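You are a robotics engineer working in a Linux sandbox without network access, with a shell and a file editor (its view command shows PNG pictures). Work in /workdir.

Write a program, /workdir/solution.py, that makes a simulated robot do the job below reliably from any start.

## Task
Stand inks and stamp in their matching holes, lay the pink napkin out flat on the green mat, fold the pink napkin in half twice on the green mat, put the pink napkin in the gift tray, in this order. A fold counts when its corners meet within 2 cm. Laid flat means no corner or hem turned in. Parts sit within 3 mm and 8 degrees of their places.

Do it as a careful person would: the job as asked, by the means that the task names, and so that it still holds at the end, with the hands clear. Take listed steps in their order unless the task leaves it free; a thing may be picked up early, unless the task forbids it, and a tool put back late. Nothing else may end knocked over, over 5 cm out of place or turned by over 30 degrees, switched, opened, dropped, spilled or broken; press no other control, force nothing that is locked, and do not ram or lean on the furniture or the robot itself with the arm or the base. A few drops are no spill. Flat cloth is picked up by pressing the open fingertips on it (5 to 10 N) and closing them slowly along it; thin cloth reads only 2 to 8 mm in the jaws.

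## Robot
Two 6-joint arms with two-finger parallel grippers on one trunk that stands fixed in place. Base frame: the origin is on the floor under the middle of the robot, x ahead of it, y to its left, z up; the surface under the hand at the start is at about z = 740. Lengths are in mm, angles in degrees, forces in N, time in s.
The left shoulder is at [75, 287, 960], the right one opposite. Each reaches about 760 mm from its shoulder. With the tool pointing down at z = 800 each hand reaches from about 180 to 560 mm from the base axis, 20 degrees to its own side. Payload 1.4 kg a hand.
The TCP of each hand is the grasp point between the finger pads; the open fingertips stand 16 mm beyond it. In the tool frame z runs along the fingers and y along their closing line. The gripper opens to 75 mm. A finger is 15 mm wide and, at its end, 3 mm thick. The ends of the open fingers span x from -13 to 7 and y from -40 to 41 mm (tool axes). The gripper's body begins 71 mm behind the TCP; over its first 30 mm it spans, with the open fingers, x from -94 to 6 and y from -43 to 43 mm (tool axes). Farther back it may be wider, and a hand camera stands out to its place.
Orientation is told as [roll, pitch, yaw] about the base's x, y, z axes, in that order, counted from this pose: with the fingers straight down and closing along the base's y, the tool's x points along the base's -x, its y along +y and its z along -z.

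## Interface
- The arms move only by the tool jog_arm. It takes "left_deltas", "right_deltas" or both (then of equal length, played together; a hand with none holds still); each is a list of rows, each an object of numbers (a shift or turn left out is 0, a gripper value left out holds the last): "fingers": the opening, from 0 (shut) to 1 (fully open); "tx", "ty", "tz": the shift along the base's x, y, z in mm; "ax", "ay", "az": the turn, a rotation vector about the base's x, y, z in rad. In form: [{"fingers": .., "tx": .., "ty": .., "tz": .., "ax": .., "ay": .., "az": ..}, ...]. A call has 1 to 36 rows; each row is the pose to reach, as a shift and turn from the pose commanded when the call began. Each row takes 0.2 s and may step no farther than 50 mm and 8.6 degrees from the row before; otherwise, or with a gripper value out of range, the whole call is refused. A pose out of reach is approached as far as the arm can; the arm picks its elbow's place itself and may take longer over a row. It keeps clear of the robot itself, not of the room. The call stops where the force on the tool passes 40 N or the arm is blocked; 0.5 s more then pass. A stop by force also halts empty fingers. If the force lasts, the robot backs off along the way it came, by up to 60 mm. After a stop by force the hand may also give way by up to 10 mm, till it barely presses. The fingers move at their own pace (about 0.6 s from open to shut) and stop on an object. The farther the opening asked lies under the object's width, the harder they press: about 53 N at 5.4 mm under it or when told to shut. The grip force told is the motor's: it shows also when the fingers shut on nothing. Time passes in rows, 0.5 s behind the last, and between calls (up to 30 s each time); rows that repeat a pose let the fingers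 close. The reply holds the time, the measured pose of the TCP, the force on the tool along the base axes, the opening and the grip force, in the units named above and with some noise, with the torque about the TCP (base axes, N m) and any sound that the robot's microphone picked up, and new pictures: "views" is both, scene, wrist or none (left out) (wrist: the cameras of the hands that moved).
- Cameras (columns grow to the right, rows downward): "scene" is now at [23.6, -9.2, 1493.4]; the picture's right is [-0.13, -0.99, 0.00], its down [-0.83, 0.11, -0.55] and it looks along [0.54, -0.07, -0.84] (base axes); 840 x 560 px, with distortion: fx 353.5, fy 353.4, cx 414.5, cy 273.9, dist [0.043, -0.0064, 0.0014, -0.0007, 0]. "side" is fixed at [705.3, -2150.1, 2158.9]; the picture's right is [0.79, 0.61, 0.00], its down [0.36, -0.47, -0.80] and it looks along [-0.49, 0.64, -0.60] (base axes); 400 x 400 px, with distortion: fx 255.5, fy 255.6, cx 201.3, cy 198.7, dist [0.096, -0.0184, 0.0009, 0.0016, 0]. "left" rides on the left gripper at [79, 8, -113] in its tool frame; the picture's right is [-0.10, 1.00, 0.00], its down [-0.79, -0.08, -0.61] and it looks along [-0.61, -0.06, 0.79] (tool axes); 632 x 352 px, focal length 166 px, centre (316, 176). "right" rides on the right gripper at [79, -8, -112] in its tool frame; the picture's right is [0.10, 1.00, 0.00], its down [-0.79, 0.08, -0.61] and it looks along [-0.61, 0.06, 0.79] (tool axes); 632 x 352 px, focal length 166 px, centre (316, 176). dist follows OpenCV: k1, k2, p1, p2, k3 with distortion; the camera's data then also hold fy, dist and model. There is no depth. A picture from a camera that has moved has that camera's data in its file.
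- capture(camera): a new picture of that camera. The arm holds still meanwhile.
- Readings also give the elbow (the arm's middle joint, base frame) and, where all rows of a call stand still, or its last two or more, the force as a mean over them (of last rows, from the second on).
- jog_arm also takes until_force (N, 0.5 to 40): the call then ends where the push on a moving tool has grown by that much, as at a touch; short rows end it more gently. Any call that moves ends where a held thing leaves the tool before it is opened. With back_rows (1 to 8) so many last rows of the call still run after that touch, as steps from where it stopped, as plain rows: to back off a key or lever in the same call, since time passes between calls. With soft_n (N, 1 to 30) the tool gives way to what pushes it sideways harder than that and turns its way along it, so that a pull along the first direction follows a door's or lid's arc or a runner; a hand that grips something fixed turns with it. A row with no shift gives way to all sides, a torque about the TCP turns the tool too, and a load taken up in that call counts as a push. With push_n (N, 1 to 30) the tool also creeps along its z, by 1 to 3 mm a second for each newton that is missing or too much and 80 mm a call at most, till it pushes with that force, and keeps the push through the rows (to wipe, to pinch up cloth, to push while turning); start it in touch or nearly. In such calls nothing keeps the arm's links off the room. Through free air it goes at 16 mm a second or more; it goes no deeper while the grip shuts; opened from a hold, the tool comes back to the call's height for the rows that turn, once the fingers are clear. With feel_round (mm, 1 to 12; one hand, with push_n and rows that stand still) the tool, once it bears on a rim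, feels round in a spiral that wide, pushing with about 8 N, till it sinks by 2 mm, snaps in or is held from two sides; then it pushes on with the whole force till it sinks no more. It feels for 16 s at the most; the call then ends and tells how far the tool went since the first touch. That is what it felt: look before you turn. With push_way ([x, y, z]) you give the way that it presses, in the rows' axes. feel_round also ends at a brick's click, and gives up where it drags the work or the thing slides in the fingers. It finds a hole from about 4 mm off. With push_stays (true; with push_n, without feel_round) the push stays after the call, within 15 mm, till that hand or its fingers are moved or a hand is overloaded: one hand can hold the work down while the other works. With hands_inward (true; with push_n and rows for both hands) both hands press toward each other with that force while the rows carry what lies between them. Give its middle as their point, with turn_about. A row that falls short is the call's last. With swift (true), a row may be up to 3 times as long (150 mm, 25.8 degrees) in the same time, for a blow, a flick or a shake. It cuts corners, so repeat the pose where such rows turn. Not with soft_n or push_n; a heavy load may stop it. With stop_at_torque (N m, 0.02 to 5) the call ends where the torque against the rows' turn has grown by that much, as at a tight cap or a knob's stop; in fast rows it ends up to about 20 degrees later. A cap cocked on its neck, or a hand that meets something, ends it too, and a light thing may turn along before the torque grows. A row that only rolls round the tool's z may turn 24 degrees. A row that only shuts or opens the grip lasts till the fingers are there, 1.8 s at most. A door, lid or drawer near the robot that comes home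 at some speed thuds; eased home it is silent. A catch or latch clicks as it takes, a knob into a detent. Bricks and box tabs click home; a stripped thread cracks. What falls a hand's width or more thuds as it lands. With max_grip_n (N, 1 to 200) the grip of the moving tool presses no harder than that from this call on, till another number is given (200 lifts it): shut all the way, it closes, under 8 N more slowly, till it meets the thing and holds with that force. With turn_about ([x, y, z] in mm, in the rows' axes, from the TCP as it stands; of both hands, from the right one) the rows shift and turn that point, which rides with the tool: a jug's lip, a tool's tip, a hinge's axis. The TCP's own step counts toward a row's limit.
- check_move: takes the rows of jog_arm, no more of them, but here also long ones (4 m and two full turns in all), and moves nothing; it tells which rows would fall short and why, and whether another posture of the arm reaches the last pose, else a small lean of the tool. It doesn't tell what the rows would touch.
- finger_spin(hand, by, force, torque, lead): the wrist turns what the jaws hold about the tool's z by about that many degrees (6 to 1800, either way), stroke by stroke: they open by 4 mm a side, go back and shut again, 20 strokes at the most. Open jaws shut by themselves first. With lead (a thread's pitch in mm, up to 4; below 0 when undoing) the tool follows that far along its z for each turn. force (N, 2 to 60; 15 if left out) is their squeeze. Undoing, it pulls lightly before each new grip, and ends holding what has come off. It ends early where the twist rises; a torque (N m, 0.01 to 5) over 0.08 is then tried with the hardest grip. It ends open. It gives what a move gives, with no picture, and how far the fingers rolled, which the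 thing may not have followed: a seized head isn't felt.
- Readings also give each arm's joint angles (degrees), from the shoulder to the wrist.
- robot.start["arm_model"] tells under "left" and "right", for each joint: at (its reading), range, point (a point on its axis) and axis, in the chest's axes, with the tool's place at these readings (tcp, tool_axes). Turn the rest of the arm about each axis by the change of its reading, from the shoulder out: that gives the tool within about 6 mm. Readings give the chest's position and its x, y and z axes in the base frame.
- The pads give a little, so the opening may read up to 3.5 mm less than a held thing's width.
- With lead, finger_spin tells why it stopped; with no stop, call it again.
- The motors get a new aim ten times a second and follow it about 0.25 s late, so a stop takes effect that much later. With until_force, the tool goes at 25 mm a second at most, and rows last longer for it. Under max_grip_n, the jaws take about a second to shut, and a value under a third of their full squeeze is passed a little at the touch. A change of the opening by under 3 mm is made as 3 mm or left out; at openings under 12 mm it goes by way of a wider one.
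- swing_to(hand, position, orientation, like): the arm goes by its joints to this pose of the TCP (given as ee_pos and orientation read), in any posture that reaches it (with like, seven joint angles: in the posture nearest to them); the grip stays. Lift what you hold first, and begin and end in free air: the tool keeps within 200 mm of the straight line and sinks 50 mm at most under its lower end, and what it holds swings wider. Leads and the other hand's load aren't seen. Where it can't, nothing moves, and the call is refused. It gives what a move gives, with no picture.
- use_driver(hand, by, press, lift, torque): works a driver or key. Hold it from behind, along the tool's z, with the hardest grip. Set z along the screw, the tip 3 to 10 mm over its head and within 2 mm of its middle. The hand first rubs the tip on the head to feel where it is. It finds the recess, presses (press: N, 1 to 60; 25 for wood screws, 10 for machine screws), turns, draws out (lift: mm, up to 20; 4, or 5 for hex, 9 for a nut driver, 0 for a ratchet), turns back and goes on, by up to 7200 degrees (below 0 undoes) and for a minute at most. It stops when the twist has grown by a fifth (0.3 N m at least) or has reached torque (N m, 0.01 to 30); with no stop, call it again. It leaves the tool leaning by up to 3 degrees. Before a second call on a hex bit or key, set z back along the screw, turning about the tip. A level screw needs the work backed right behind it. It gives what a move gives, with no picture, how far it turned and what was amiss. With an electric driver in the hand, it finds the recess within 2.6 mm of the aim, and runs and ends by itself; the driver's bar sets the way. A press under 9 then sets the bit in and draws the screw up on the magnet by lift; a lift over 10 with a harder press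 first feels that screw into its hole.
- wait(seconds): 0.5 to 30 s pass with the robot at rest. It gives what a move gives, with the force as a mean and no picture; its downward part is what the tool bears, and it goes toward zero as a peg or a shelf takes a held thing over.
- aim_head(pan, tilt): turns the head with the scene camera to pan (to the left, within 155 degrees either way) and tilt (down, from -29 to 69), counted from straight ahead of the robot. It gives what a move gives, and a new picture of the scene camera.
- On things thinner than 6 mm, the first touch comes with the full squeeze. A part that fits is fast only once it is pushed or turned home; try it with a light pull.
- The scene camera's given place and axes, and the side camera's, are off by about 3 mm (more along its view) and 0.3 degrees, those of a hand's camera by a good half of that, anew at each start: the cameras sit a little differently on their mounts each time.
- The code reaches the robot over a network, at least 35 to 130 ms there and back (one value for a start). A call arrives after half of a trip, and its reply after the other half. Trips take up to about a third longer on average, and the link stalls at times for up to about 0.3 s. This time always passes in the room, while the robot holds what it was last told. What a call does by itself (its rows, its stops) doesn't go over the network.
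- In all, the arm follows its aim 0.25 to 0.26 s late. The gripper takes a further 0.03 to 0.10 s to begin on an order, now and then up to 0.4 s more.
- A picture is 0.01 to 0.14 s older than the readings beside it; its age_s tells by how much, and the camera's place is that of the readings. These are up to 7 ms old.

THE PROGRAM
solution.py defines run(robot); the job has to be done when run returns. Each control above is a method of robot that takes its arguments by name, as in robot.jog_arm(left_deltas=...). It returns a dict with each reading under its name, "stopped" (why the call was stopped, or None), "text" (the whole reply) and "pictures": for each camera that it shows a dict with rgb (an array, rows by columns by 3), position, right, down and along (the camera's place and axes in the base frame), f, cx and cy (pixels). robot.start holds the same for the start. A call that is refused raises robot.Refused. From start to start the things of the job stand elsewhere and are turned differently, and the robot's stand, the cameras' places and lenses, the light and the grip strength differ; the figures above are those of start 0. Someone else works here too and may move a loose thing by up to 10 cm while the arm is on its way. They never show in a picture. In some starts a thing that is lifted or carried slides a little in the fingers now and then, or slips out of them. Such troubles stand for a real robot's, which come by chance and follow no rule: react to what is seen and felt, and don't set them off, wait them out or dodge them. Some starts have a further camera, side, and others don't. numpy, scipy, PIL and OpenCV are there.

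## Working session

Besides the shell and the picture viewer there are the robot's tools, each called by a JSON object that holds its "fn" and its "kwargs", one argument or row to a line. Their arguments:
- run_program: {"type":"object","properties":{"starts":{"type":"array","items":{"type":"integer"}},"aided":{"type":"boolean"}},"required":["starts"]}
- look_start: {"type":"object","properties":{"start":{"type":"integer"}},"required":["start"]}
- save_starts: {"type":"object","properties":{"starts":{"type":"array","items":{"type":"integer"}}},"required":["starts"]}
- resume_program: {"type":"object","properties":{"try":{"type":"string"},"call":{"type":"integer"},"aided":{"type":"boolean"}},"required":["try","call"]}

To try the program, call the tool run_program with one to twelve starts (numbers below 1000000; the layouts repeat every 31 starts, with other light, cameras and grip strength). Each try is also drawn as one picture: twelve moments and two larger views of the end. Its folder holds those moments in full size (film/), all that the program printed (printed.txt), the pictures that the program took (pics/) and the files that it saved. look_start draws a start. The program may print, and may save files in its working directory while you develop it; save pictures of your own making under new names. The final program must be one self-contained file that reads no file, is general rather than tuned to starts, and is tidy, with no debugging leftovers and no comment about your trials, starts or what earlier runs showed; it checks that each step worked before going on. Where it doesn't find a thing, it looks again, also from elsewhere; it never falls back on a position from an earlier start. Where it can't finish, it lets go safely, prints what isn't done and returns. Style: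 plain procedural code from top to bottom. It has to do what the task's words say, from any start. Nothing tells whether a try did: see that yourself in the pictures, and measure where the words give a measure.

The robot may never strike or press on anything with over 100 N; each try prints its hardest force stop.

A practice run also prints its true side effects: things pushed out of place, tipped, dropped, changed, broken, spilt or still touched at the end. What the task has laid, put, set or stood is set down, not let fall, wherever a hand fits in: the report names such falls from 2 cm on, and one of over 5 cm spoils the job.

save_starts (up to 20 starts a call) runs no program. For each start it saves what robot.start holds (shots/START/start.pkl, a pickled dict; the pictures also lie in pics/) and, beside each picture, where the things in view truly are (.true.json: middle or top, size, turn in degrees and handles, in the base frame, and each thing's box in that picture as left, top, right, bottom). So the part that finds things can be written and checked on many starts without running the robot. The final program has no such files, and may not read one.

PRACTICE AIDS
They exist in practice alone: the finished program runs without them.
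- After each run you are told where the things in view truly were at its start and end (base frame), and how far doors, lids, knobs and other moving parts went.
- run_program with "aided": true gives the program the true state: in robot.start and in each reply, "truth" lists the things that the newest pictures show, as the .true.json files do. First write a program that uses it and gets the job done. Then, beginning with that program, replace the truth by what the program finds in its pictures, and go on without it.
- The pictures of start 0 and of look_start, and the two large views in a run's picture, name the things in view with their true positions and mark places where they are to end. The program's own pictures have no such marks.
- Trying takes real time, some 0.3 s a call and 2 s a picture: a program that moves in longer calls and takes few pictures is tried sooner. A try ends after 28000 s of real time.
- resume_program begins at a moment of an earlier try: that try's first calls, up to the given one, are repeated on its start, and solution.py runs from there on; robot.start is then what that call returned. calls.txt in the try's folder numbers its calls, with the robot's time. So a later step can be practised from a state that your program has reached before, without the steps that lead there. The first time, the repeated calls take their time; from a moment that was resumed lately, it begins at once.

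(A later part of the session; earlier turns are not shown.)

```bash
cd /workdir; cat dev/p1_base.py
```

```text
"""Stands the inks and the stamp in the gift tray, lays the napkin flat, folds it twice and puts it in the tray.

Lengths are in mm and angles in radians unless a name or a comment says degrees.  A pose is (position, rotation
matrix).  S is the dict that holds the robot, its last reply and all that has been measured so far.
"""
import itertools

import cv2
import numpy as np
from scipy.ndimage import gaussian_filter1d, map_coordinates, maximum_filter1d
from scipy.optimize import least_squares
from scipy.spatial.transform import Rotation

# ---------------------------------------------------------------- the arms

SIDES = {'left': 1, 'right': -1}
DOWN = np.diag([-1.0, 1.0, -1.0])
UP = np.array([0.0, 0.0, 1.0])
JOINT_POINTS = np.array([[60, 0, 919], [80, 0, 960], [80, 0, 1224], [325, 0, 1284], [325, 0, 1210], [325, 0, 1210.0]])
JOINT_AXES = np.array([[0, 0, 1], [0, 1, 0], [0, 1, 0], [0, 1, 0], [1, 0, 0], [0, 0, 1.0]])
HOME_TCP = np.array([281, 0, 1043.7])
JOINT_LOW = np.radians([-140, -80, -68, -172, -80, -112])
JOINT_HIGH = np.radians([140, 110, 80, -5, 80, 112])
BACKLASH = np.radians([0.17, 0.05, 0.02, 0.02, 0.12, 0.07])
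STIFFNESS = np.array([80, 80, 80, 10, 10, 10.0])
JOINT_LAG = np.array([0, 0, 0, 0.45, 0.45, 0.45])
TIP = 16.0


def rot(vector):
    return cv2.Rodrigues(np.asarray(vector, float))[0]


def rotvec(R):
    return Rotation.from_matrix(R).as_rotvec()


def unit(v):
    return np.asarray(v, float) / (np.linalg.norm(v, axis=-1, keepdims=True) + 1e-12)


def heading(v):
    return np.degrees(np.arctan2(v[1], v[0]))


def toward(degrees):
    return np.array([np.cos(np.radians(degrees)), np.sin(np.radians(degrees))])


def wrap(degrees, period=360):
    return (degrees + period / 2) % period - period / 2


def at(xy, z):
    return np.array([xy[0], xy[1], z], float)


def grid(*ranges):
    return np.array(list(itertools.product(*ranges)), float)


def tool(yaw=0.0, lean=0.0, roll=0.0):
    """Fingers down, the hand facing yaw, the fingers leaning ahead by lean and to the left by roll (degrees)."""
    yaw, lean, roll = np.radians([yaw, lean, roll])
    return rot([0, 0, yaw]) @ rot([0, -lean, 0]) @ rot([roll, 0, 0]) @ DOWN


def arm_base(side):
    return np.array([60.0, 300.0 * SIDES[side]])


def forward(side, q):
    R, t = np.eye(3), np.array([0.0, 300.0 * SIDES[side], 0.0])
    for point, axis, angle in zip(JOINT_POINTS, JOINT_AXES, q):
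        turn = rot(axis * angle)
        t, R = R @ (point - turn @ point) + t, R @ turn
    return R @ HOME_TCP + t, R @ DOWN


def inverse(side, p, R):
    """Joint angles for a pose; the arm is taken as stretched where the pose is too far."""
    wrist = p + R @ [-44, 0, -166.3] - at(arm_base(side), 960)
    pan = np.arctan2(wrist[1], wrist[0])
    M = rot([0, 0, -pan]) @ R @ DOWN
    pitch, tilt, spin = np.arctan2(M[0, 2], M[2, 2]), -np.arcsin(np.clip(M[1, 2], -1, 1)), np.arctan2(M[1, 0], M[1, 1])
    r, z = np.hypot(wrist[0], wrist[1]) - 20 + 74 * np.sin(pitch), wrist[2] + 74 * np.cos(pitch)
    upper, fore, span = 264.0, np.hypot(245, 60), np.hypot(r, z)
    shoulder = np.arctan2(r, z) - np.arccos(np.clip((upper ** 2 + span ** 2 - fore ** 2) / (2 * upper * span), -1, 1))
    slope = np.arctan2(r - upper * np.sin(shoulder), z - upper * np.cos(shoulder)) - np.arctan2(245, 60)
    return np.array([pan, shoulder, slope - shoulder, pitch - slope, tilt, spin])


def read_pose(reply, side):
    R = Rotation.from_euler('xyz', reply[side + '_orientation'], degrees=True).as_matrix() @ DOWN
    return np.array(reply[side + '_ee_pos'], float), R


def true_pose(side, model, q):
    """Where the tool is at these joint readings; model holds joint offsets (degrees), base shift, camera errors."""
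    p, R = forward(side, q + np.radians(model[:6]))
    return p + model[6:9], R


def joints_for(S, side, p, R):
    model = S['model'][side]
    return inverse(side, p - model[6:9], R) - np.radians(model[:6])


def margin(S, side, p, R):
    """Degrees that the joints have left to their limits at a pose; below 0 it is out of reach."""
    q = joints_for(S, side, p, R)
    return np.degrees(min((q - JOINT_LOW).min(), (JOINT_HIGH - q).min()))


def joints_read(S, side):
    return inverse(side, *read_pose(S['reply'], side))


def joints_now(S, side):
    q = joints_read(S, side)
    return q - BACKLASH * np.tanh((S['command'][side] - q) / 0.003)


def hand(S, side):
    return true_pose(side, S['model'][side], joints_now(S, side))


def friction(q):
    """By how much each joint's command has to lead it before it moves."""
    reach = 264 * np.sin(q[1]) + 130
    return np.radians([0.25, 0.35 + 0.0042 * max(reach, 60), 1.0, 0.7, 0.85, 0.75])


# ---------------------------------------------------------------- moving

class Trouble(Exception):
    """The job cannot be carried on."""


def send(S, plans, fingers=None, **options):
    """Plays rows of commanded joint angles, one list for each side, and keeps track of the command."""
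    count = len(next(iter(plans.values())))
    for first in range(0, count, 36):
        rows = {}
        for side, plan in plans.items():
            p0, R0 = forward(side, S['command'][side])
            rows[side + '_deltas'] = []
            for k in range(first, min(first + 36, count)):
                p, R = forward(side, plan[k])
                row = dict(zip(('tx', 'ty', 'tz', 'ax', 'ay', 'az'), map(float, np.r_[p - p0, rotvec(R @ R0.T)])))
                if fingers and side in fingers:
                    openings = np.atleast_1d(fingers[side])
                    row['fingers'] = float(np.clip(openings[min(k, len(openings) - 1)] / 75, 0, 1))
                rows[side + '_deltas'].append(row)
        if first + 36 < count:
            S['reply'] = S['robot'].jog_arm(**rows, **dict(options, views='none'))
        else:
            S['reply'] = S['robot'].jog_arm(**rows, **dict({'views': 'none'}, **options))
        for side, plan in plans.items():
            S['command'][side] = plan[min(first + 36, count) - 1]
        if S['reply']['stopped']:
            print('stopped:', S['reply']['stopped'])
            for side in plans:
                S['command'][side] = joints_read(S, side)
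                S['aim'][side] = hand(S, side)
            return False
        if 'out of reach' in S['reply']['text']:
            for side in plans:
                start_afresh(S, side)
            return False
    return True


def start_afresh(S, side):
    """Makes the command known again, after the robot has changed it by itself, by swinging to where the hand is."""
    reply = S['reply']
    S['command'][side] = joints_read(S, side)
    try:
        S['reply'] = S['robot'].swing_to(hand=side, position=list(reply[side + '_ee_pos']), like=list(reply[side + '_joint angles']),
                                         orientation=list(reply[side + '_orientation']))
    except S['robot'].Refused as refusal:
        print('refused:', refusal)
    S['aim'][side] = hand(S, side)


def between(a, b, share):
    return a[0] + (b[0] - a[0]) * share, rot(rotvec(b[1] @ a[1].T) * share) @ a[1]


def move(S, paths, step=38.0, turn=6.5, hold=0, fingers=None, **options):
    """Leads the hands through lists of true poses, with the joints' friction allowed for.  False if stopped."""
    paths = {side: [S['aim'][side]] + (path if isinstance(path, list) else [path]) for side, path in paths.items()}
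    poses = {side: [] for side in paths}
    for k in range(len(next(iter(paths.values()))) - 1):
        need = max(max(np.linalg.norm(path[k + 1][0] - path[k][0]) / step,
                       np.degrees(np.linalg.norm(rotvec(path[k + 1][1] @ path[k][1].T))) / turn) for path in paths.values())
        count = max(1, int(np.ceil(need - 1e-6)))
        for side, path in paths.items():
            poses[side] += [between(path[k], path[k + 1], (i + 1) / count) for i in range(count)]
    plans = {}
    for side, path in paths.items():
        last = joints_read(S, side)
        lead = S['command'][side] - last
        plans[side] = []
        angles = [np.clip(joints_for(S, side, *pose), JOINT_LOW, JOINT_HIGH) for pose in poses[side]]
        for q, after in zip(angles, angles[1:] + angles[-1:]):
            limit = friction(q)
            lead = np.clip(lead + np.clip(5 * (q - last), -0.7 * limit, 0.7 * limit), -limit, limit)
            plans[side].append(q + lead + JOINT_LAG * (after - q))
            last = q
        plans[side] += plans[side][-1:] * hold
        S['aim'][side] = path[-1]
    return send(S, in_small_steps(S, plans), fingers, **options)


def in_small_steps(S, plans):
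    """Splits any row that is longer than the robot accepts."""
    result = {side: [] for side in plans}
    last = dict(S['command'])
    for k in range(len(next(iter(plans.values())))):
        count = 1
        for side, plan in plans.items():
            (p0, R0), (p1, R1) = forward(side, last[side]), forward(side, plan[k])
            need = max(np.linalg.norm(p1 - p0) / 48.5, np.degrees(np.linalg.norm(rotvec(R1 @ R0.T))) / 8.3)
            count = max(count, int(np.ceil(need * 1.2)) if need > 1 else 1)
        for side, plan in plans.items():
            result[side] += [last[side] + (plan[k] - last[side]) * (i + 1) / count for i in range(count)]
            last[side] = plan[k]
    return result


def miss(S, side):
    """How far the fingertips are from where they are meant to be."""
    (p, R), (p_aim, R_aim) = hand(S, side), S['aim'][side]
    return p + TIP * R[:, 2] - p_aim - TIP * R_aim[:, 2]


def settle(S, sides, within=1.5, tries=4):
    """Works off what friction has left between the hands and their aims, the slant of the closing line included."""
    for _ in range(tries):
        plans = {}
        for side in sides:
            slant = np.degrees(hand(S, side)[1][2, 1] - S['aim'][side][1][2, 1])
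            if max(np.linalg.norm(miss(S, side)), 4 * abs(slant)) > within:
                goal, q = joints_for(S, side, *S['aim'][side]), joints_read(S, side)
                error = goal - joints_now(S, side)
                way, lead = np.sign(error), S['command'][side] - q
                wanted = q + error + way * np.clip(way * lead, 0.65 * friction(q), friction(q) + np.radians(1.5))
                plans[side] = [np.where(np.abs(error) > np.radians(0.08), wanted, S['command'][side])] * 2
        if not plans or not send(S, in_small_steps(S, plans)):
            break


def tips_at(point, R):
    """The pose that puts the fingertips at a point."""
    return np.asarray(point, float) - TIP * R[:, 2], R


def reaching(S, side, point, yaw=None, lean=10, spare=10):
    """Yaw and lean, as near to the wished ones as reach allows, for the fingertips at a point; None if too far."""
    bearing = heading(point[:2] - arm_base(side))
    yaw = bearing if yaw is None else bearing + wrap(yaw - bearing)
    options = [(extra + 45 * share * abs(yaw - bearing) / 30, yaw + share * (bearing - yaw), lean + extra)
               for share in np.linspace(0, 1, 6) for extra in range(0, 90 - int(lean), 3)]
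    for _, turned, leaned in sorted(options):
        if margin(S, side, *tips_at(point, tool(turned, leaned))) > spare:
            return turned, leaned
    return None


def grip(S, openings, rows=3, **options):
    """Moves the fingers to these openings (mm) with the arms at rest."""
    return send(S, {side: [S['command'][side]] * rows for side in openings}, openings, **options)


def width(S, side):
    return S['reply'][side + '_width']


def parked(side):
    return np.array([270.0, 300.0 if side == 'left' else -400.0, 1130.0]), tool(0 if side == 'left' else -25, 35)


def park(S, sides=tuple(SIDES), **options):
    return move(S, {side: parked(side) for side in sides}, step=44, **options)


# ---------------------------------------------------------------- cameras

def camera_axes(pic):
    u, _, v = np.linalg.svd(np.array([pic['right'], pic['down'], pic['along']], float).T)
    return u @ v


def placed(pic, p, R):
    return dict(pic, position=np.asarray(p, float), right=R[:, 0], down=R[:, 1], along=R[:, 2])


def nudged(pic, x):
    return placed(pic, pic['position'] + x[:3], rot(np.radians(x[3:6])) @ camera_axes(pic))


def project(pic, points):
    c = (np.asarray(points, float) - pic['position']) @ np.array([pic['right'], pic['down'], pic['along']], float).T
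    depth = np.maximum(c[..., 2], 1e-3)
    x, y = c[..., 0] / depth, c[..., 1] / depth
    if 'dist' in pic:
        k1, k2, p1, p2, k3 = pic['dist']
        r2 = np.minimum(x * x + y * y, 3.0)
        k = 1 + r2 * (k1 + r2 * (k2 + r2 * k3))
        x, y = x * k + 2 * p1 * x * y + p2 * (r2 + 2 * x * x), y * k + p1 * (r2 + 2 * y * y) + 2 * p2 * x * y
    return np.stack([x * pic['f'] + pic['cx'], y * pic.get('fy', pic['f']) + pic['cy']], -1)


def rays(pic, pixels):
    K = np.array([[pic['f'], 0, pic['cx']], [0, pic.get('fy', pic['f']), pic['cy']], [0, 0, 1]])
    flat = np.asarray(pixels, float).reshape(-1, 1, 2)
    flat = cv2.undistortPoints(flat, K, np.array(pic.get('dist', np.zeros(5)), float)).reshape(-1, 2)
    return np.c_[flat, np.ones(len(flat))] @ camera_axes(pic).T


def on_plane(pic, pixels, z):
    d = rays(pic, pixels)
    return pic['position'] + d * ((z - pic['position'][2]) / np.minimum(d[:, 2], -1e-3))[:, None]


def in_picture(pic, pixels, border=2):
    height, breadth = pic['rgb'].shape[:2]
    return ((pixels >= border) & (pixels <= [breadth - 1 - border, height - 1 - border])).all(-1)


def sample(image, pixels):
    """The image's values at any array of pixel positions."""
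    flat = np.asarray(pixels, float).reshape(-1, 2)
    layers = image[..., None] if image.ndim == 2 else image
    values = np.stack([map_coordinates(layers[..., c], flat.T[::-1], output=np.float32, order=1, mode='nearest')
                       for c in range(layers.shape[2])], -1)
    return values.reshape(np.shape(pixels)[:-1] + image.shape[2:])


def mounted(pic, mount, side, model, q):
    """A hand camera's picture with the place that the arm's model gives it."""
    p, R = true_pose(side, model, q)
    return placed(pic, p + R @ (mount[0] + model[9:12]), R @ rot(np.radians(model[12:15])) @ mount[1])


def hand_picture(S, side):
    """A new picture of a hand's camera, placed where that camera truly is."""
    S['reply'] = S['robot'].jog_arm(**{side + '_deltas': [{}]}, views='wrist')
    pic = S['reply']['pictures'][side]
    p, R = read_pose(S['reply'], side)
    S['mount'][side] = R.T @ (np.array(pic['position'], float) - p), R.T @ camera_axes(pic)
    return dict(mounted(pic, S['mount'][side], side, S['model'][side], joints_now(S, side)), side=side,
                white=S['white'].get(side))


def head_picture(S):
    pic = S['robot'].capture(camera='scene')['pictures']['scene']
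    return nudged(dict(pic, position=np.array(pic['position'], float), white=S['white'].get('head')), S['head error'])


# ---------------------------------------------------------------- the mat, and calibrating on its grid

TABLE_Z = 740.0
MAT_Z = 742.0
MAT_SIZE = np.array([380.0, 420.0])
GRID_SHARE = 0.9434


def to_frame(frame, points):
    """Points in a flat frame (x, y, turn)."""
    c, s = np.cos(frame[2]), np.sin(frame[2])
    return (np.asarray(points, float)[..., :2] - frame[:2]) @ np.array([[c, -s], [s, c]])


def from_frame(frame, points, z):
    c, s = np.cos(frame[2]), np.sin(frame[2])
    xy = np.asarray(points, float) @ np.array([[c, s], [-s, c]]) + frame[:2]
    return np.concatenate([xy, np.broadcast_to(z, xy.shape[:-1])[..., None]], -1)


def smooth(pic, sigma=1.0):
    return cv2.GaussianBlur(pic['rgb'].astype(np.float32), (0, 0), sigma)


def square(size):
    return np.ones((size, size), np.uint8)


def mat_mask(pic):
    red, green, blue = np.moveaxis(smooth(pic), -1, 0)
    mask = (((green - red) / (green + red + 20) > 0.09) & (green > 0.95 * blue)).astype(np.uint8)
    mask = cv2.morphologyEx(cv2.morphologyEx(mask, cv2.MORPH_CLOSE, square(5)), cv2.MORPH_OPEN, square(5))
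    count, labels, stats, _ = cv2.connectedComponentsWithStats(mask)
    if count < 2:
        return mask
    return np.isin(labels, 1 + np.flatnonzero(stats[1:, 4] > 0.1 * stats[1:, 4].max())).astype(np.uint8)


def mat_rim(pic, mask):
    """Pixels where the mat borders on the bare table."""
    outlines = cv2.findContours(mask, cv2.RETR_EXTERNAL, cv2.CHAIN_APPROX_NONE)[0]
    if not outlines:
        return np.zeros((0, 2))
    rim = np.vstack([outline[:, 0] for outline in outlines]).astype(float)
    rim = rim[in_picture(pic, rim, 5)][::2]
    soft = cv2.GaussianBlur(mask.astype(np.float32), (0, 0), 2)
    inward = sample(np.dstack([cv2.Sobel(soft, -1, 1, 0), cv2.Sobel(soft, -1, 0, 1)]), rim)
    inward /= np.linalg.norm(inward, axis=1)[:, None] + 1e-6
    image = smooth(pic)
    greenness = (image[..., 1] - image[..., 0]) / (image[..., 1] + image[..., 0] + 20)
    sharp = sample(greenness, rim + 2.5 * inward) - sample(greenness, rim - 2.5 * inward) > 0.12
    red, green, blue = sample(image, rim - 4 * inward).T
    bare = (green > 0.95 * np.median(image[..., 1][mask > 0])) & (red + blue < 2.14 * green) & (blue > 0.64 * red)
    return rim[sharp & bare]


def off_rim(mat, points):
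    return (np.abs(to_frame(mat, points)) - MAT_SIZE / 2).max(-1)


def softened(errors, scale):
    return np.sign(errors) * scale * np.sqrt(np.log1p((errors / scale) ** 2))


def grid_marks(pic, mat, mask, reach):
    """Points of the mat's grid lines, the pixels where those lines show, and the lines' normals in the picture."""
    lines = np.linspace(-0.5, 0.5, 17) * GRID_SHARE
    middles = (lines[1:] + lines[:-1]) / 2
    a, b = [v.ravel() for v in np.meshgrid(lines, np.r_[middles - 0.01, middles + 0.01])]
    marks, across = np.r_[np.c_[a, b], np.c_[b, a]] * MAT_SIZE, np.repeat(np.eye(2), len(a), 0)
    offsets = np.arange(-11, 11.01, 0.5)
    scans = project(pic, from_frame(mat, marks[:, None] + across[:, None] * offsets[:, None], MAT_Z))
    along = project(pic, from_frame(mat, marks + across[:, ::-1], MAT_Z)) - scans[:, 22]
    normals = along[:, ::-1] * [-1, 1] / (np.linalg.norm(along, axis=1)[:, None] + 1e-9)
    usable = in_picture(pic, scans).all(1) & (np.abs(((scans[:, 24] - scans[:, 22]) * normals).sum(1)) > 0.25)
    marks, scans, normals = marks[usable], scans[usable], normals[usable]
    light = smooth(pic, 0.7)[..., :2].sum(2)
    profiles = map_coordinates(light - cv2.GaussianBlur(light, (0, 0), 1.8), [scans[..., 1], scans[..., 0]], order=3)
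    n, i = np.arange(len(marks)), np.argmax(np.where(np.abs(offsets) <= reach, profiles, -99), 1).clip(1, 43)
    before, peak, after = profiles[n, i - 1], profiles[n, i], profiles[n, i + 1]
    shift = np.clip(0.5 * (before - after) / np.minimum(before - 2 * peak + after, -1e-6), -1, 1)
    found = scans[n, i] + shift[:, None] * (scans[n, i + 1] - scans[n, i - 1]) / 2
    good = (peak > 2.5) & (peak >= before) & (peak >= after) & (sample(cv2.erode(mask, square(5)), found) > 0.5)
    return marks[good], found[good], normals[good]


def find_mat(pic):
    """The mat's frame and the head camera's small error, or None."""
    mask = mat_mask(pic)
    rim_pixels = mat_rim(pic, mask)
    if len(rim_pixels) < 60:
        return None
    rim = on_plane(pic, rim_pixels, MAT_Z)
    inside = on_plane(pic, np.argwhere(mask)[::7, ::-1], MAT_Z)[:, :2].astype(np.float32)
    middle, _, turn = cv2.minAreaRect(inside)
    best = None
    for quarter in (0, 90):
        mat = np.r_[middle, np.radians(wrap(turn + quarter, 180))]
        for scale in (10, 2):
            mat = least_squares(lambda m: softened(off_rim(m, rim), scale), mat, x_scale=[1, 1, 0.01]).x
        x = np.r_[np.zeros(6), mat]
        for reach, scale in ((10, 2), (6, 0.6), (3, 0.3)):
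            marks, found, normals = grid_marks(nudged(pic, x), x[6:], mask, reach)
            fit = least_squares(lambda v: np.r_[softened(((project(nudged(pic, v), from_frame(v[6:], marks, MAT_Z))
                                                           - found) * normals).sum(1), scale),
                                                v[:6] / [3, 3, 4, 0.3, 0.3, 0.3] * 0.4], x, x_scale='jac')
            x = fit.x
        score = np.sum(np.abs(fit.fun[:-6]) < 0.35)
        on_rim = np.mean(np.abs(off_rim(x[6:], on_plane(nudged(pic, x), rim_pixels, MAT_Z))) < 8)
        if score > max(150, 0.7 * len(marks)) and on_rim > 0.75 and (best is None or score > best[0]):
            best = score, x[6:], x[:6]
    return best and best[1:]


def place_by_mat(pic, mat, rough):
    """The picture with its camera placed by the mat's grid, or None.  rough: the rim is matched first."""
    mask = mat_mask(pic)
    rim = mat_rim(pic, mask)
    if rough:
        rim = rim[np.abs(off_rim(mat, on_plane(pic, rim, MAT_Z))) < 80] if len(rim) else rim
        if len(rim) < 40:
            return None
        weight = 250 / np.linalg.norm(on_plane(pic, rim, MAT_Z) - pic['position'], axis=1)
        x = np.zeros(6)
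        for scale in (20, 6, 2):
            x = least_squares(lambda v: np.r_[0.3 * softened(off_rim(mat, on_plane(nudged(pic, v), rim, MAT_Z)) * weight,
                                                             scale), v / [4, 4, 4, 2.5, 2.5, 2.5]], x).x
        pic = nudged(pic, x)
    for reach, scale in ((10, 2), (8, 1), (5, 0.4), (3, 0.3))[0 if rough else 2:]:
        marks, found, normals = grid_marks(pic, mat, mask, reach)
        if len(marks) < 150:
            return None
        points = from_frame(mat, marks, MAT_Z)
        fit = least_squares(lambda v: np.r_[((project(nudged(pic, v), points) - found) * normals).sum(1), v * 0.03],
                            np.zeros(6), loss='cauchy', f_scale=scale)
        pic = nudged(pic, fit.x)
    if np.mean(np.abs(fit.fun[:-6]) < 0.5) < 0.85:
        return None
    if rough and np.mean(np.abs(off_rim(mat, on_plane(pic, rim, MAT_Z))) > 12) > 0.15:
        return None
    return pic


def table_white(pic, mat):
    """The colour in which this camera shows the white table round the mat."""
    points = from_frame(mat, grid(np.arange(-220, 300, 15), np.arange(-400, 400, 15)), TABLE_Z)
    pixels = project(pic, points[off_rim(mat, points) > 15])
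    colours = sample(smooth(pic), pixels[in_picture(pic, pixels)])
    colours = colours[(colours.min(1) > 0.62 * colours.max(1)) & (colours.max(1) < 252)]
    if len(colours) < 10:
        return np.full(3, 200, np.float32)
    return np.median(colours[colours[:, 1] > 0.7 * np.percentile(colours[:, 1], 80)], 0)


def learn_from(S, side, pic, rough=False):
    """Improves the arm's model by a hand picture that shows the mat.  False if the grid was not found."""
    seen = place_by_mat(pic, S['mat'], rough)
    if seen is None:
        return False
    S['sightings'][side].append((joints_now(S, side), seen['position'], camera_axes(seen)))
    mount = S['mount'][side]

    def errors(model):
        parts = [model / np.r_[0.6, 1, 1.2, 3, 3, 3, 12, 12, 8, 1.5, 1.5, 2.5, 0.25, 0.25, 0.25] * 0.6]
        for q, position, axes in S['sightings'][side][-24:]:
            guess = mounted({}, mount, side, model, q)
            turn = rotvec(camera_axes(guess) @ axes.T)
            shift = guess['position'] - position + np.cross(turn, -axes @ mount[1].T @ mount[0])
            parts.append(softened(np.r_[shift, 5 * np.degrees(turn)], 8 if rough else 2))
        return np.concatenate(parts)

    goal = joints_for(S, side, *S['aim'][side])
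    S['model'][side] = least_squares(errors, S['model'][side]).x
    S['aim'][side] = true_pose(side, S['model'][side], goal)
    return True


def calibrate(S, side):
    """Shows the mat to a hand's camera from several sides and fits the arm's model to it."""
    sign, whites = SIDES[side], []
    views = [(20, 70, 930, 0, 5, 0), (110, 0, 900, 45, 28, 0), (30, -60, 880, -15, 15, 0), (-40, 40, 850, -55, 0, 8),
             (-60, 130, 840, 20, 0, -10), (120, 130, 850, -30, 30, 0), (0, 0, 960, 0, 10, 0), (50, 100, 900, 30, 15, 0)]
    for count, (ahead, aside, z, turn, lean, roll) in enumerate(views):
        if count >= 6 and len(S['sightings'][side]) >= 5:
            break
        p = np.array([S['mat'][0] + ahead, np.clip(S['mat'][1] + sign * aside, -150, 150), z])
        p[1] = sign * max(sign * p[1], -70)
        bearing = heading(p[:2] - arm_base(side))
        for extra in range(0, 40, 4):
            R = tool(bearing, lean + extra, sign * roll) @ rot([0, 0, np.radians(sign * turn + bearing / 2)])
            if margin(S, side, p, R) > 8:
                break
            p[:2] -= 8 * toward(bearing)
        move(S, {side: (p, R)}, step=44, hold=1, fingers={side: 75})
        pic = hand_picture(S, side)
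        learn_from(S, side, pic, rough=True)
        whites.append(table_white(pic, S['mat']))
    S['white'][side] = np.median(whites, 0)
    if len(S['sightings'][side]) < 3:
        raise Trouble(f'the {side} hand camera does not find the grid of the mat')


def begin(robot):
    S = {'robot': robot, 'reply': robot.start, 'head error': np.zeros(6), 'mount': {}, 'white': {}, 'dice': np.random.default_rng(0),
         'model': {side: np.zeros(15) for side in SIDES}, 'sightings': {side: [] for side in SIDES}}
    S['command'] = {side: joints_read(S, side) for side in SIDES}
    S['aim'] = {side: hand(S, side) for side in SIDES}
    return S


def get_ready(S):
    """Clears the head's view, finds the mat and calibrates both arms on it."""
    park(S)
    for pan, tilt in ((0, 58), (0, 52), (10, 60), (-10, 60)):
        S['reply'] = S['robot'].aim_head(pan=pan, tilt=tilt)
        pic = S['reply']['pictures']['scene']
        found = find_mat(dict(pic, position=np.array(pic['position'], float)))
        if found:
            break
    else:
        raise Trouble('the green mat is not in view')
    S['mat'], S['head error'] = found
    S['white']['head'] = table_white(pic, S['mat'])
    for side in SIDES:
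        calibrate(S, side)
        park(S, [side])
```

```bash
cd /workdir; cat dev/tv.py; ls runs/024_start*/p*_head_{fold1,fold2,tray}.pkl; python3 dev/tv.py /tmp/a.png 6 500 0.6 $(for s in 2 4 11 16 5; do ls runs/024_start$s/p*_head_{fold1,fold2,tray}.pkl | sort; done)
```

```text
# tv.py out cols size scale files...
exec(open('/workdir/dev/lib.py').read())
r=[topview(f,int(sys.argv[3]),float(sys.argv[4])) for f in sys.argv[5:]]
montage(sys.argv[1],[a[0] for a in r],int(sys.argv[2]),[a[2] for a in r])
runs/024_start11/p1200_head_fold1.pkl
runs/024_start11/p1217_head_fold2.pkl
runs/024_start11/p1236_head_tray.pkl
runs/024_start11/p463_head_fold1.pkl
runs/024_start11/p464_head_fold1.pkl
runs/024_start11/p536_head_fold1.pkl
runs/024_start11/p554_head_fold2.pkl
runs/024_start11/p573_head_tray.pkl
runs/024_start16/p507_head_fold1.pkl
runs/024_start16/p508_head_fold1.pkl
runs/024_start16/p556_head_fold1.pkl
runs/024_start16/p577_head_fold2.pkl
runs/024_start16/p594_head_tray.pkl
runs/024_start16/p881_head_fold1.pkl
runs/024_start16/p898_head_fold2.pkl
runs/024_start16/p919_head_tray.pkl
runs/024_start2/p398_head_fold1.pkl
runs/024_start2/p414_head_fold2.pkl
runs/024_start2/p433_head_tray.pkl
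runs/024_start2/p556_head_fold1.pkl
runs/024_start2/p569_head_fold2.pkl
runs/024_start2/p590_head_tray.pkl
runs/024_start2/p786_head_fold1.pkl
runs/024_start2/p800_head_fold2.pkl
runs/024_start4/p869_head_fold1.pkl
runs/024_start4/p886_head_fold2.pkl
runs/024_start4/p904_head_tray.pkl
runs/024_start5/p670_head_fold1.pkl
runs/024_start5/p687_head_fold2.pkl
runs/024_start5/p705_head_tray.pkl
```

View /tmp/a.png

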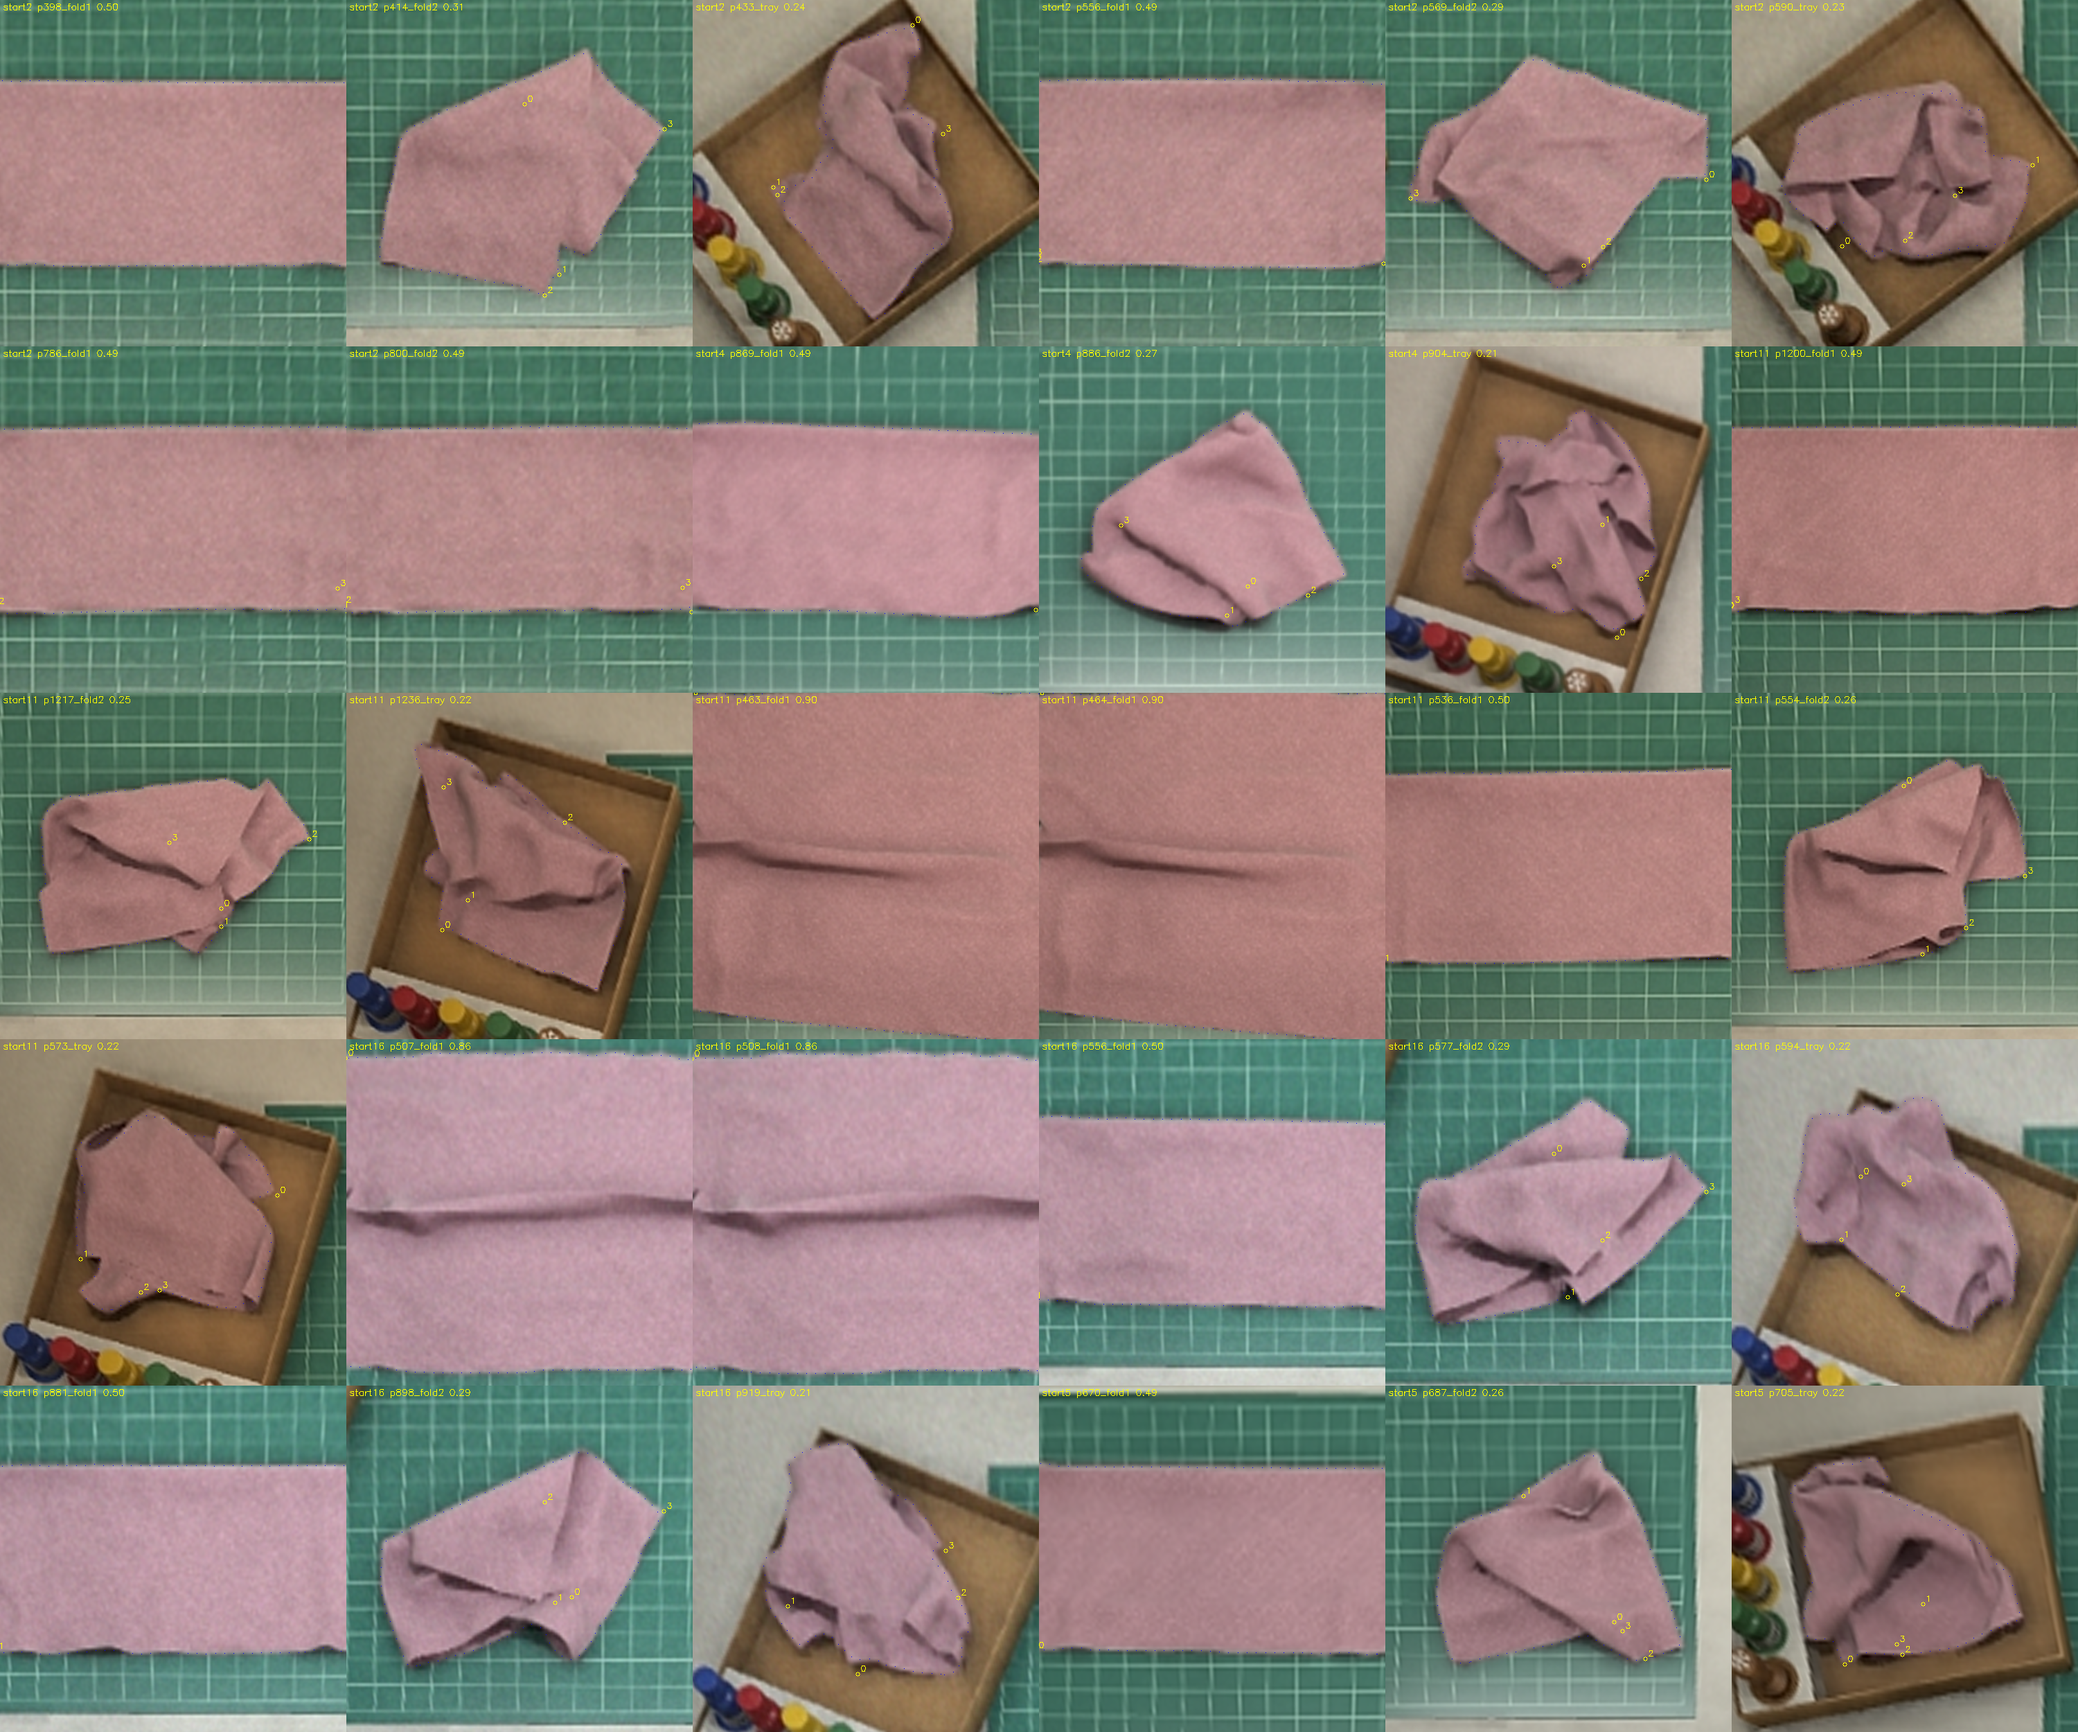

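```bash
cd /workdir; sed -n 1,135p dev/p3_parts.py; grep -n "def slide_tray" -A75 dev/p3_parts.py
```

```text
# ---------------------------------------------------------------- keeping clear of things

WALL_FROM_MAT = 545.0
TRUNK_X = 165.0
TRUNK_Z = 842.0
CAMERA = np.array([79.0, 0.0, -112.0])


def hand_points(opening):
    """Points on the fingers, the gripper's body and the camera, in the tool's axes."""
    points = [(7 - share * (20 + 0.8 * (TIP - z)), way * (opening / 2 + outer * thick), z)
              for z, thick in ((16, 3), (6, 7), (-4, 11), (-14, 15), (-26, 21), (-40, 30), (-55, 38))
              for share in (0, 0.33, 0.67, 1) for way in (-1, 1) for outer in (0, 1)]
    return np.vstack([points, grid([-94, -70, -45, -20, 6], [-43, -20, 0, 20, 43], [-71]),
                      grid([62, 85, 108], [-26, 0, 26], [-95, -140])])


def off_tray(S, points):
    """How far points are from the tray, seen from above."""
    return np.linalg.norm(np.maximum(np.abs(to_frame(S['tray'], points)) - TRAY_HALF, 0), axis=-1)


def room(S, side, pose, points, spared=None):
    """How far these points of the hand, and the arm, keep from the table, wall, trunk, tray and standing things."""
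    p, R = pose
    body, points = points[:, 2] < -60, points @ R.T + p
    pan, shoulder, elbow, wrist = joints_for(S, side, p, R)[:4]
    link = rot([0, 0, pan]) @ rot([0, shoulder + elbow + wrist, 0])
    motors = p + R @ [-44, 0, -166] + np.array([[105, 0, 0], [0, 0, 74], [0, 0, -50]]) @ link.T
    gaps = [points[body, 2].min() - MAT_Z,
            S['mat'][1] + WALL_FROM_MAT - max(points[:, 1].max(), motors[:, 1].max() + 45),
            np.maximum(points[:, 0] - TRUNK_X, points[:, 2] - TRUNK_Z).min(),
            (np.linalg.norm(points[:, :2] - arm_base(side), axis=1) - np.interp(points[:, 2], (920, 960), (62, 90))).min(),
            np.maximum(off_tray(S, points), points[:, 2] - RIM_Z + 6).min()]
    posts = [(*foot[:2], 13, foot[2] + 40) for colour, foot in S['feet'].items() if colour != spared]
    posts += [(*foot[:2], 11.5, foot[2] + 58) for colour, foot in S['feet'].items() if colour != spared]
    for x, y, radius, top in posts + S['heap']:
        gaps.append(np.maximum(np.hypot(points[:, 0] - x, points[:, 1] - y) - radius, points[:, 2] - top).min())
    return min(gaps)


def best_grasp(S, side, colour, foot, leans, grips, picking):
    """The cheapest (cost, yaw, lean, grip) for holding a part that stands at foot.  For picking it has to be in sight."""
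    bearing = heading(foot[:2] - arm_base(side))
    best = (np.inf, None, None, None)
    for height, size in grips:
        points = hand_points(size + (20 if picking else 8))
        for turn, lean in grid(np.arange(-90, 91, 10), leans):
            cost = abs(turn) / 12 + abs(lean - 12) / 5 + (height - 28) / 2 + 4 * S['setbacks'][colour] * S['dice'].random()
            if cost < best[0]:
                R = tool(bearing + turn, lean)
                low, high = tips_at(foot + UP * height, R), tips_at(foot + UP * (height + 70), R)
                spare = min(margin(S, side, *low), margin(S, side, *high))
                if spare > 3:
                    gap = min(room(S, side, low, points, colour), room(S, side, high, points, colour))
                    cost += 0.6 * max(14 - spare, 0) + 0.8 * max(10 - gap, 0) + 5 * max(3 - gap, 0)
                    for p in (low[0], high[0])[:2 * picking]:
                        sight = np.linspace(CAMERA, R.T @ (foot - p), 20)[:-2]
                        cost += 1.5 * np.clip(8 - room(S, side, (p, R), sight, colour), 0, 12)
                    best = min(best, (cost, bearing + turn, lean, (height, size)), key=lambda entry: entry[0])
    return best


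def round_the_base(side, start, goal):
    """Poses from start to goal on a way that keeps off the arm's own base."""
    way = []
    for share in np.linspace(0, 1, 2 + int(np.linalg.norm(goal[0] - start[0]) / 80))[1:]:
        p, R = between(start, goal, share)
        outward = p[:2] - arm_base(side)
        least = min(300, np.linalg.norm(start[0][:2] - arm_base(side)) + 500 * share,
                    np.linalg.norm(goal[0][:2] - arm_base(side)) + 500 * (1 - share))
        way.append((at(arm_base(side) + unit(outward) * max(np.linalg.norm(outward), least), p[2]), R))
    return way


def travel(S, side, goal, clear=870.0, **options):
    """Takes an empty hand up, across and down to a pose, its fingertips at least this high on the way."""
    start = S['aim'][side]
    first, last = [(at(p, max(p[2], clear - TIP * R[2, 2])), R) for p, R in (start, goal)]
    way = [first] if start[0][2] < first[0][2] - 5 else []
    if first[0][2] > last[0][2] + 120:
        first = at(0.3 * start[0] + 0.7 * goal[0], last[0][2] + 70), between(start, goal, 0.7)[1]
        way.append(first)
    return move(S, {side: way + round_the_base(side, first, last) + [goal]}, step=42, **options)


def withdraw(S, sides=tuple(SIDES)):
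    """Lifts the hands straight up and parks them."""
    paths = {}
    for side in sides:
        p, R = S['aim'][side]
        if np.linalg.norm(p - parked(side)[0]) > 10:
            paths[side] = [(at(p, max(p[2], 880)), R), parked(side)]
    if paths and not move(S, paths, step=44, hold=1):
        park(S, sides)


# ---------------------------------------------------------------- standing the inks and the stamp in their holes

def hole_place(S, colour):
    return from_frame(S['tray'], HOLES[colour], FLOOR_Z)


def look_for_tray(S):
    """Finds the tray, turning the head if need be, and gives the picture."""
    withdraw(S)
    for pan in (None, 20, -20, 0):
        if pan is not None:
            S['robot'].aim_head(pan=pan, tilt=56)
        pic = head_picture(S)
        tray = find_tray(pic, S['mat'][:2] + [-200, 40], S['mat'][:2] + [250, 500])
        if tray is not None:
            S['tray'] = tray
            S['feet'] = {colour: hole_place(S, colour) for colour in S['placed']}
            return pic
    raise Trouble('the gift tray is not in view')


def note_parts(S, pic):
    """Notes where the picture shows those parts standing whose places are not known."""
    middle = S['mat'][:2]
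    for colour in PARTS:
        if colour not in S['feet']:
            found = [foot for score, foot in standing_parts(pic, colour, middle + [-240, -620], middle + [330, 300])
                     if score > 0.15 and off_tray(S, foot) > 10
                     and sum(np.linalg.norm(foot - wrong) < 15 for wrong in S['not found at'][colour]) < 3]
            if found:
                S['feet'][colour] = found[0]


def survey(S):
    """Looks for the tray, the parts and the napkin's heap with the head camera."""
    before = S.get('tray')
368:def slide_tray(S, goal):
369-    """Takes the tray by its wall and slides it to a place."""
370-    for _ in range(3):
371-        shift = goal - S['tray'][:2]
372-        if np.linalg.norm(shift) < 14:
373-            return
374-        options, moved = [], dict(S, tray=S['tray'] + [2000, 0, 0])
375-        for u, v, turn in [(u, v, 90) for u in (-103, 103) for v in (-10, 40, 90)] + [(u, 138, 0) for u in (-50, 0, 50)]:
376-            spot = from_frame(S['tray'], [u, v], 0)[:2]
377-            bearing = heading(spot - arm_base('left'))
378-            yaw = bearing + wrap(np.degrees(S['tray'][2]) + turn - bearing, 180)
379-            (cost, lean), (later, leaned) = (stance(moved, 'left', xy, yaw, 30) for xy in (spot, spot + shift))
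380-            options.append((cost + later + abs(yaw - bearing) / 10 + np.hypot(u, v - 30) / 30, spot, yaw, max(lean or 0, leaned or 0)))
381-        cost, spot, yaw, lean = min(options, key=lambda option: option[0])
382-        say('slide tray', shift, cost, spot, yaw, lean)  #DEV
383-        R = tool(yaw, lean)
384-        if cost == np.inf or not travel(S, 'left', tips_at(at(spot, RIM_Z + 15), R), hold=1, fingers={'left': 30}):
385-            return
386-        settle(S, ['left'], 2.5, 3)
387-        move(S, {'left': tips_at(at(spot, RIM_Z - 14), R)}, step=10, hold=1)
388-        settle(S, ['left'], 2.5, 2)
389-        grip(S, {'left': [20, 10, 0, 0]}, rows=4)
390-        say('wall', width(S, 'left'), miss(S, 'left'))  #DEV
391-        if width(S, 'left') > 0.5:
392-            move(S, {'left': tips_at(at(spot + shift, RIM_Z - 13), R)}, step=8, hold=2)
393-            settle(S, ['left'], 4, 2)
394-        let_go(S, 'left', 24)
395-        look_for_tray(S)
396-        say('tray now', S['tray'])  #DEV
397-
398-
399-def make_room(S):
400-    """Slides the tray to the left where it covers so much of the mat that the napkin does not fit beside it."""
401-    rim = from_frame(S['tray'], resampled(oblong(-TRAY_HALF[0], *TRAY_HALF), 5), 0)[:, :2] - S['mat'][:2]
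402-    lack = NAPKIN + 34 - MAT_SIZE[1] / 2 - rim[np.abs(rim[:, 0]) < 190, 1].min(initial=np.inf)
403-    if lack > 8:
404-        slide_tray(S, S['tray'][:2] + [0, lack + 8])
```

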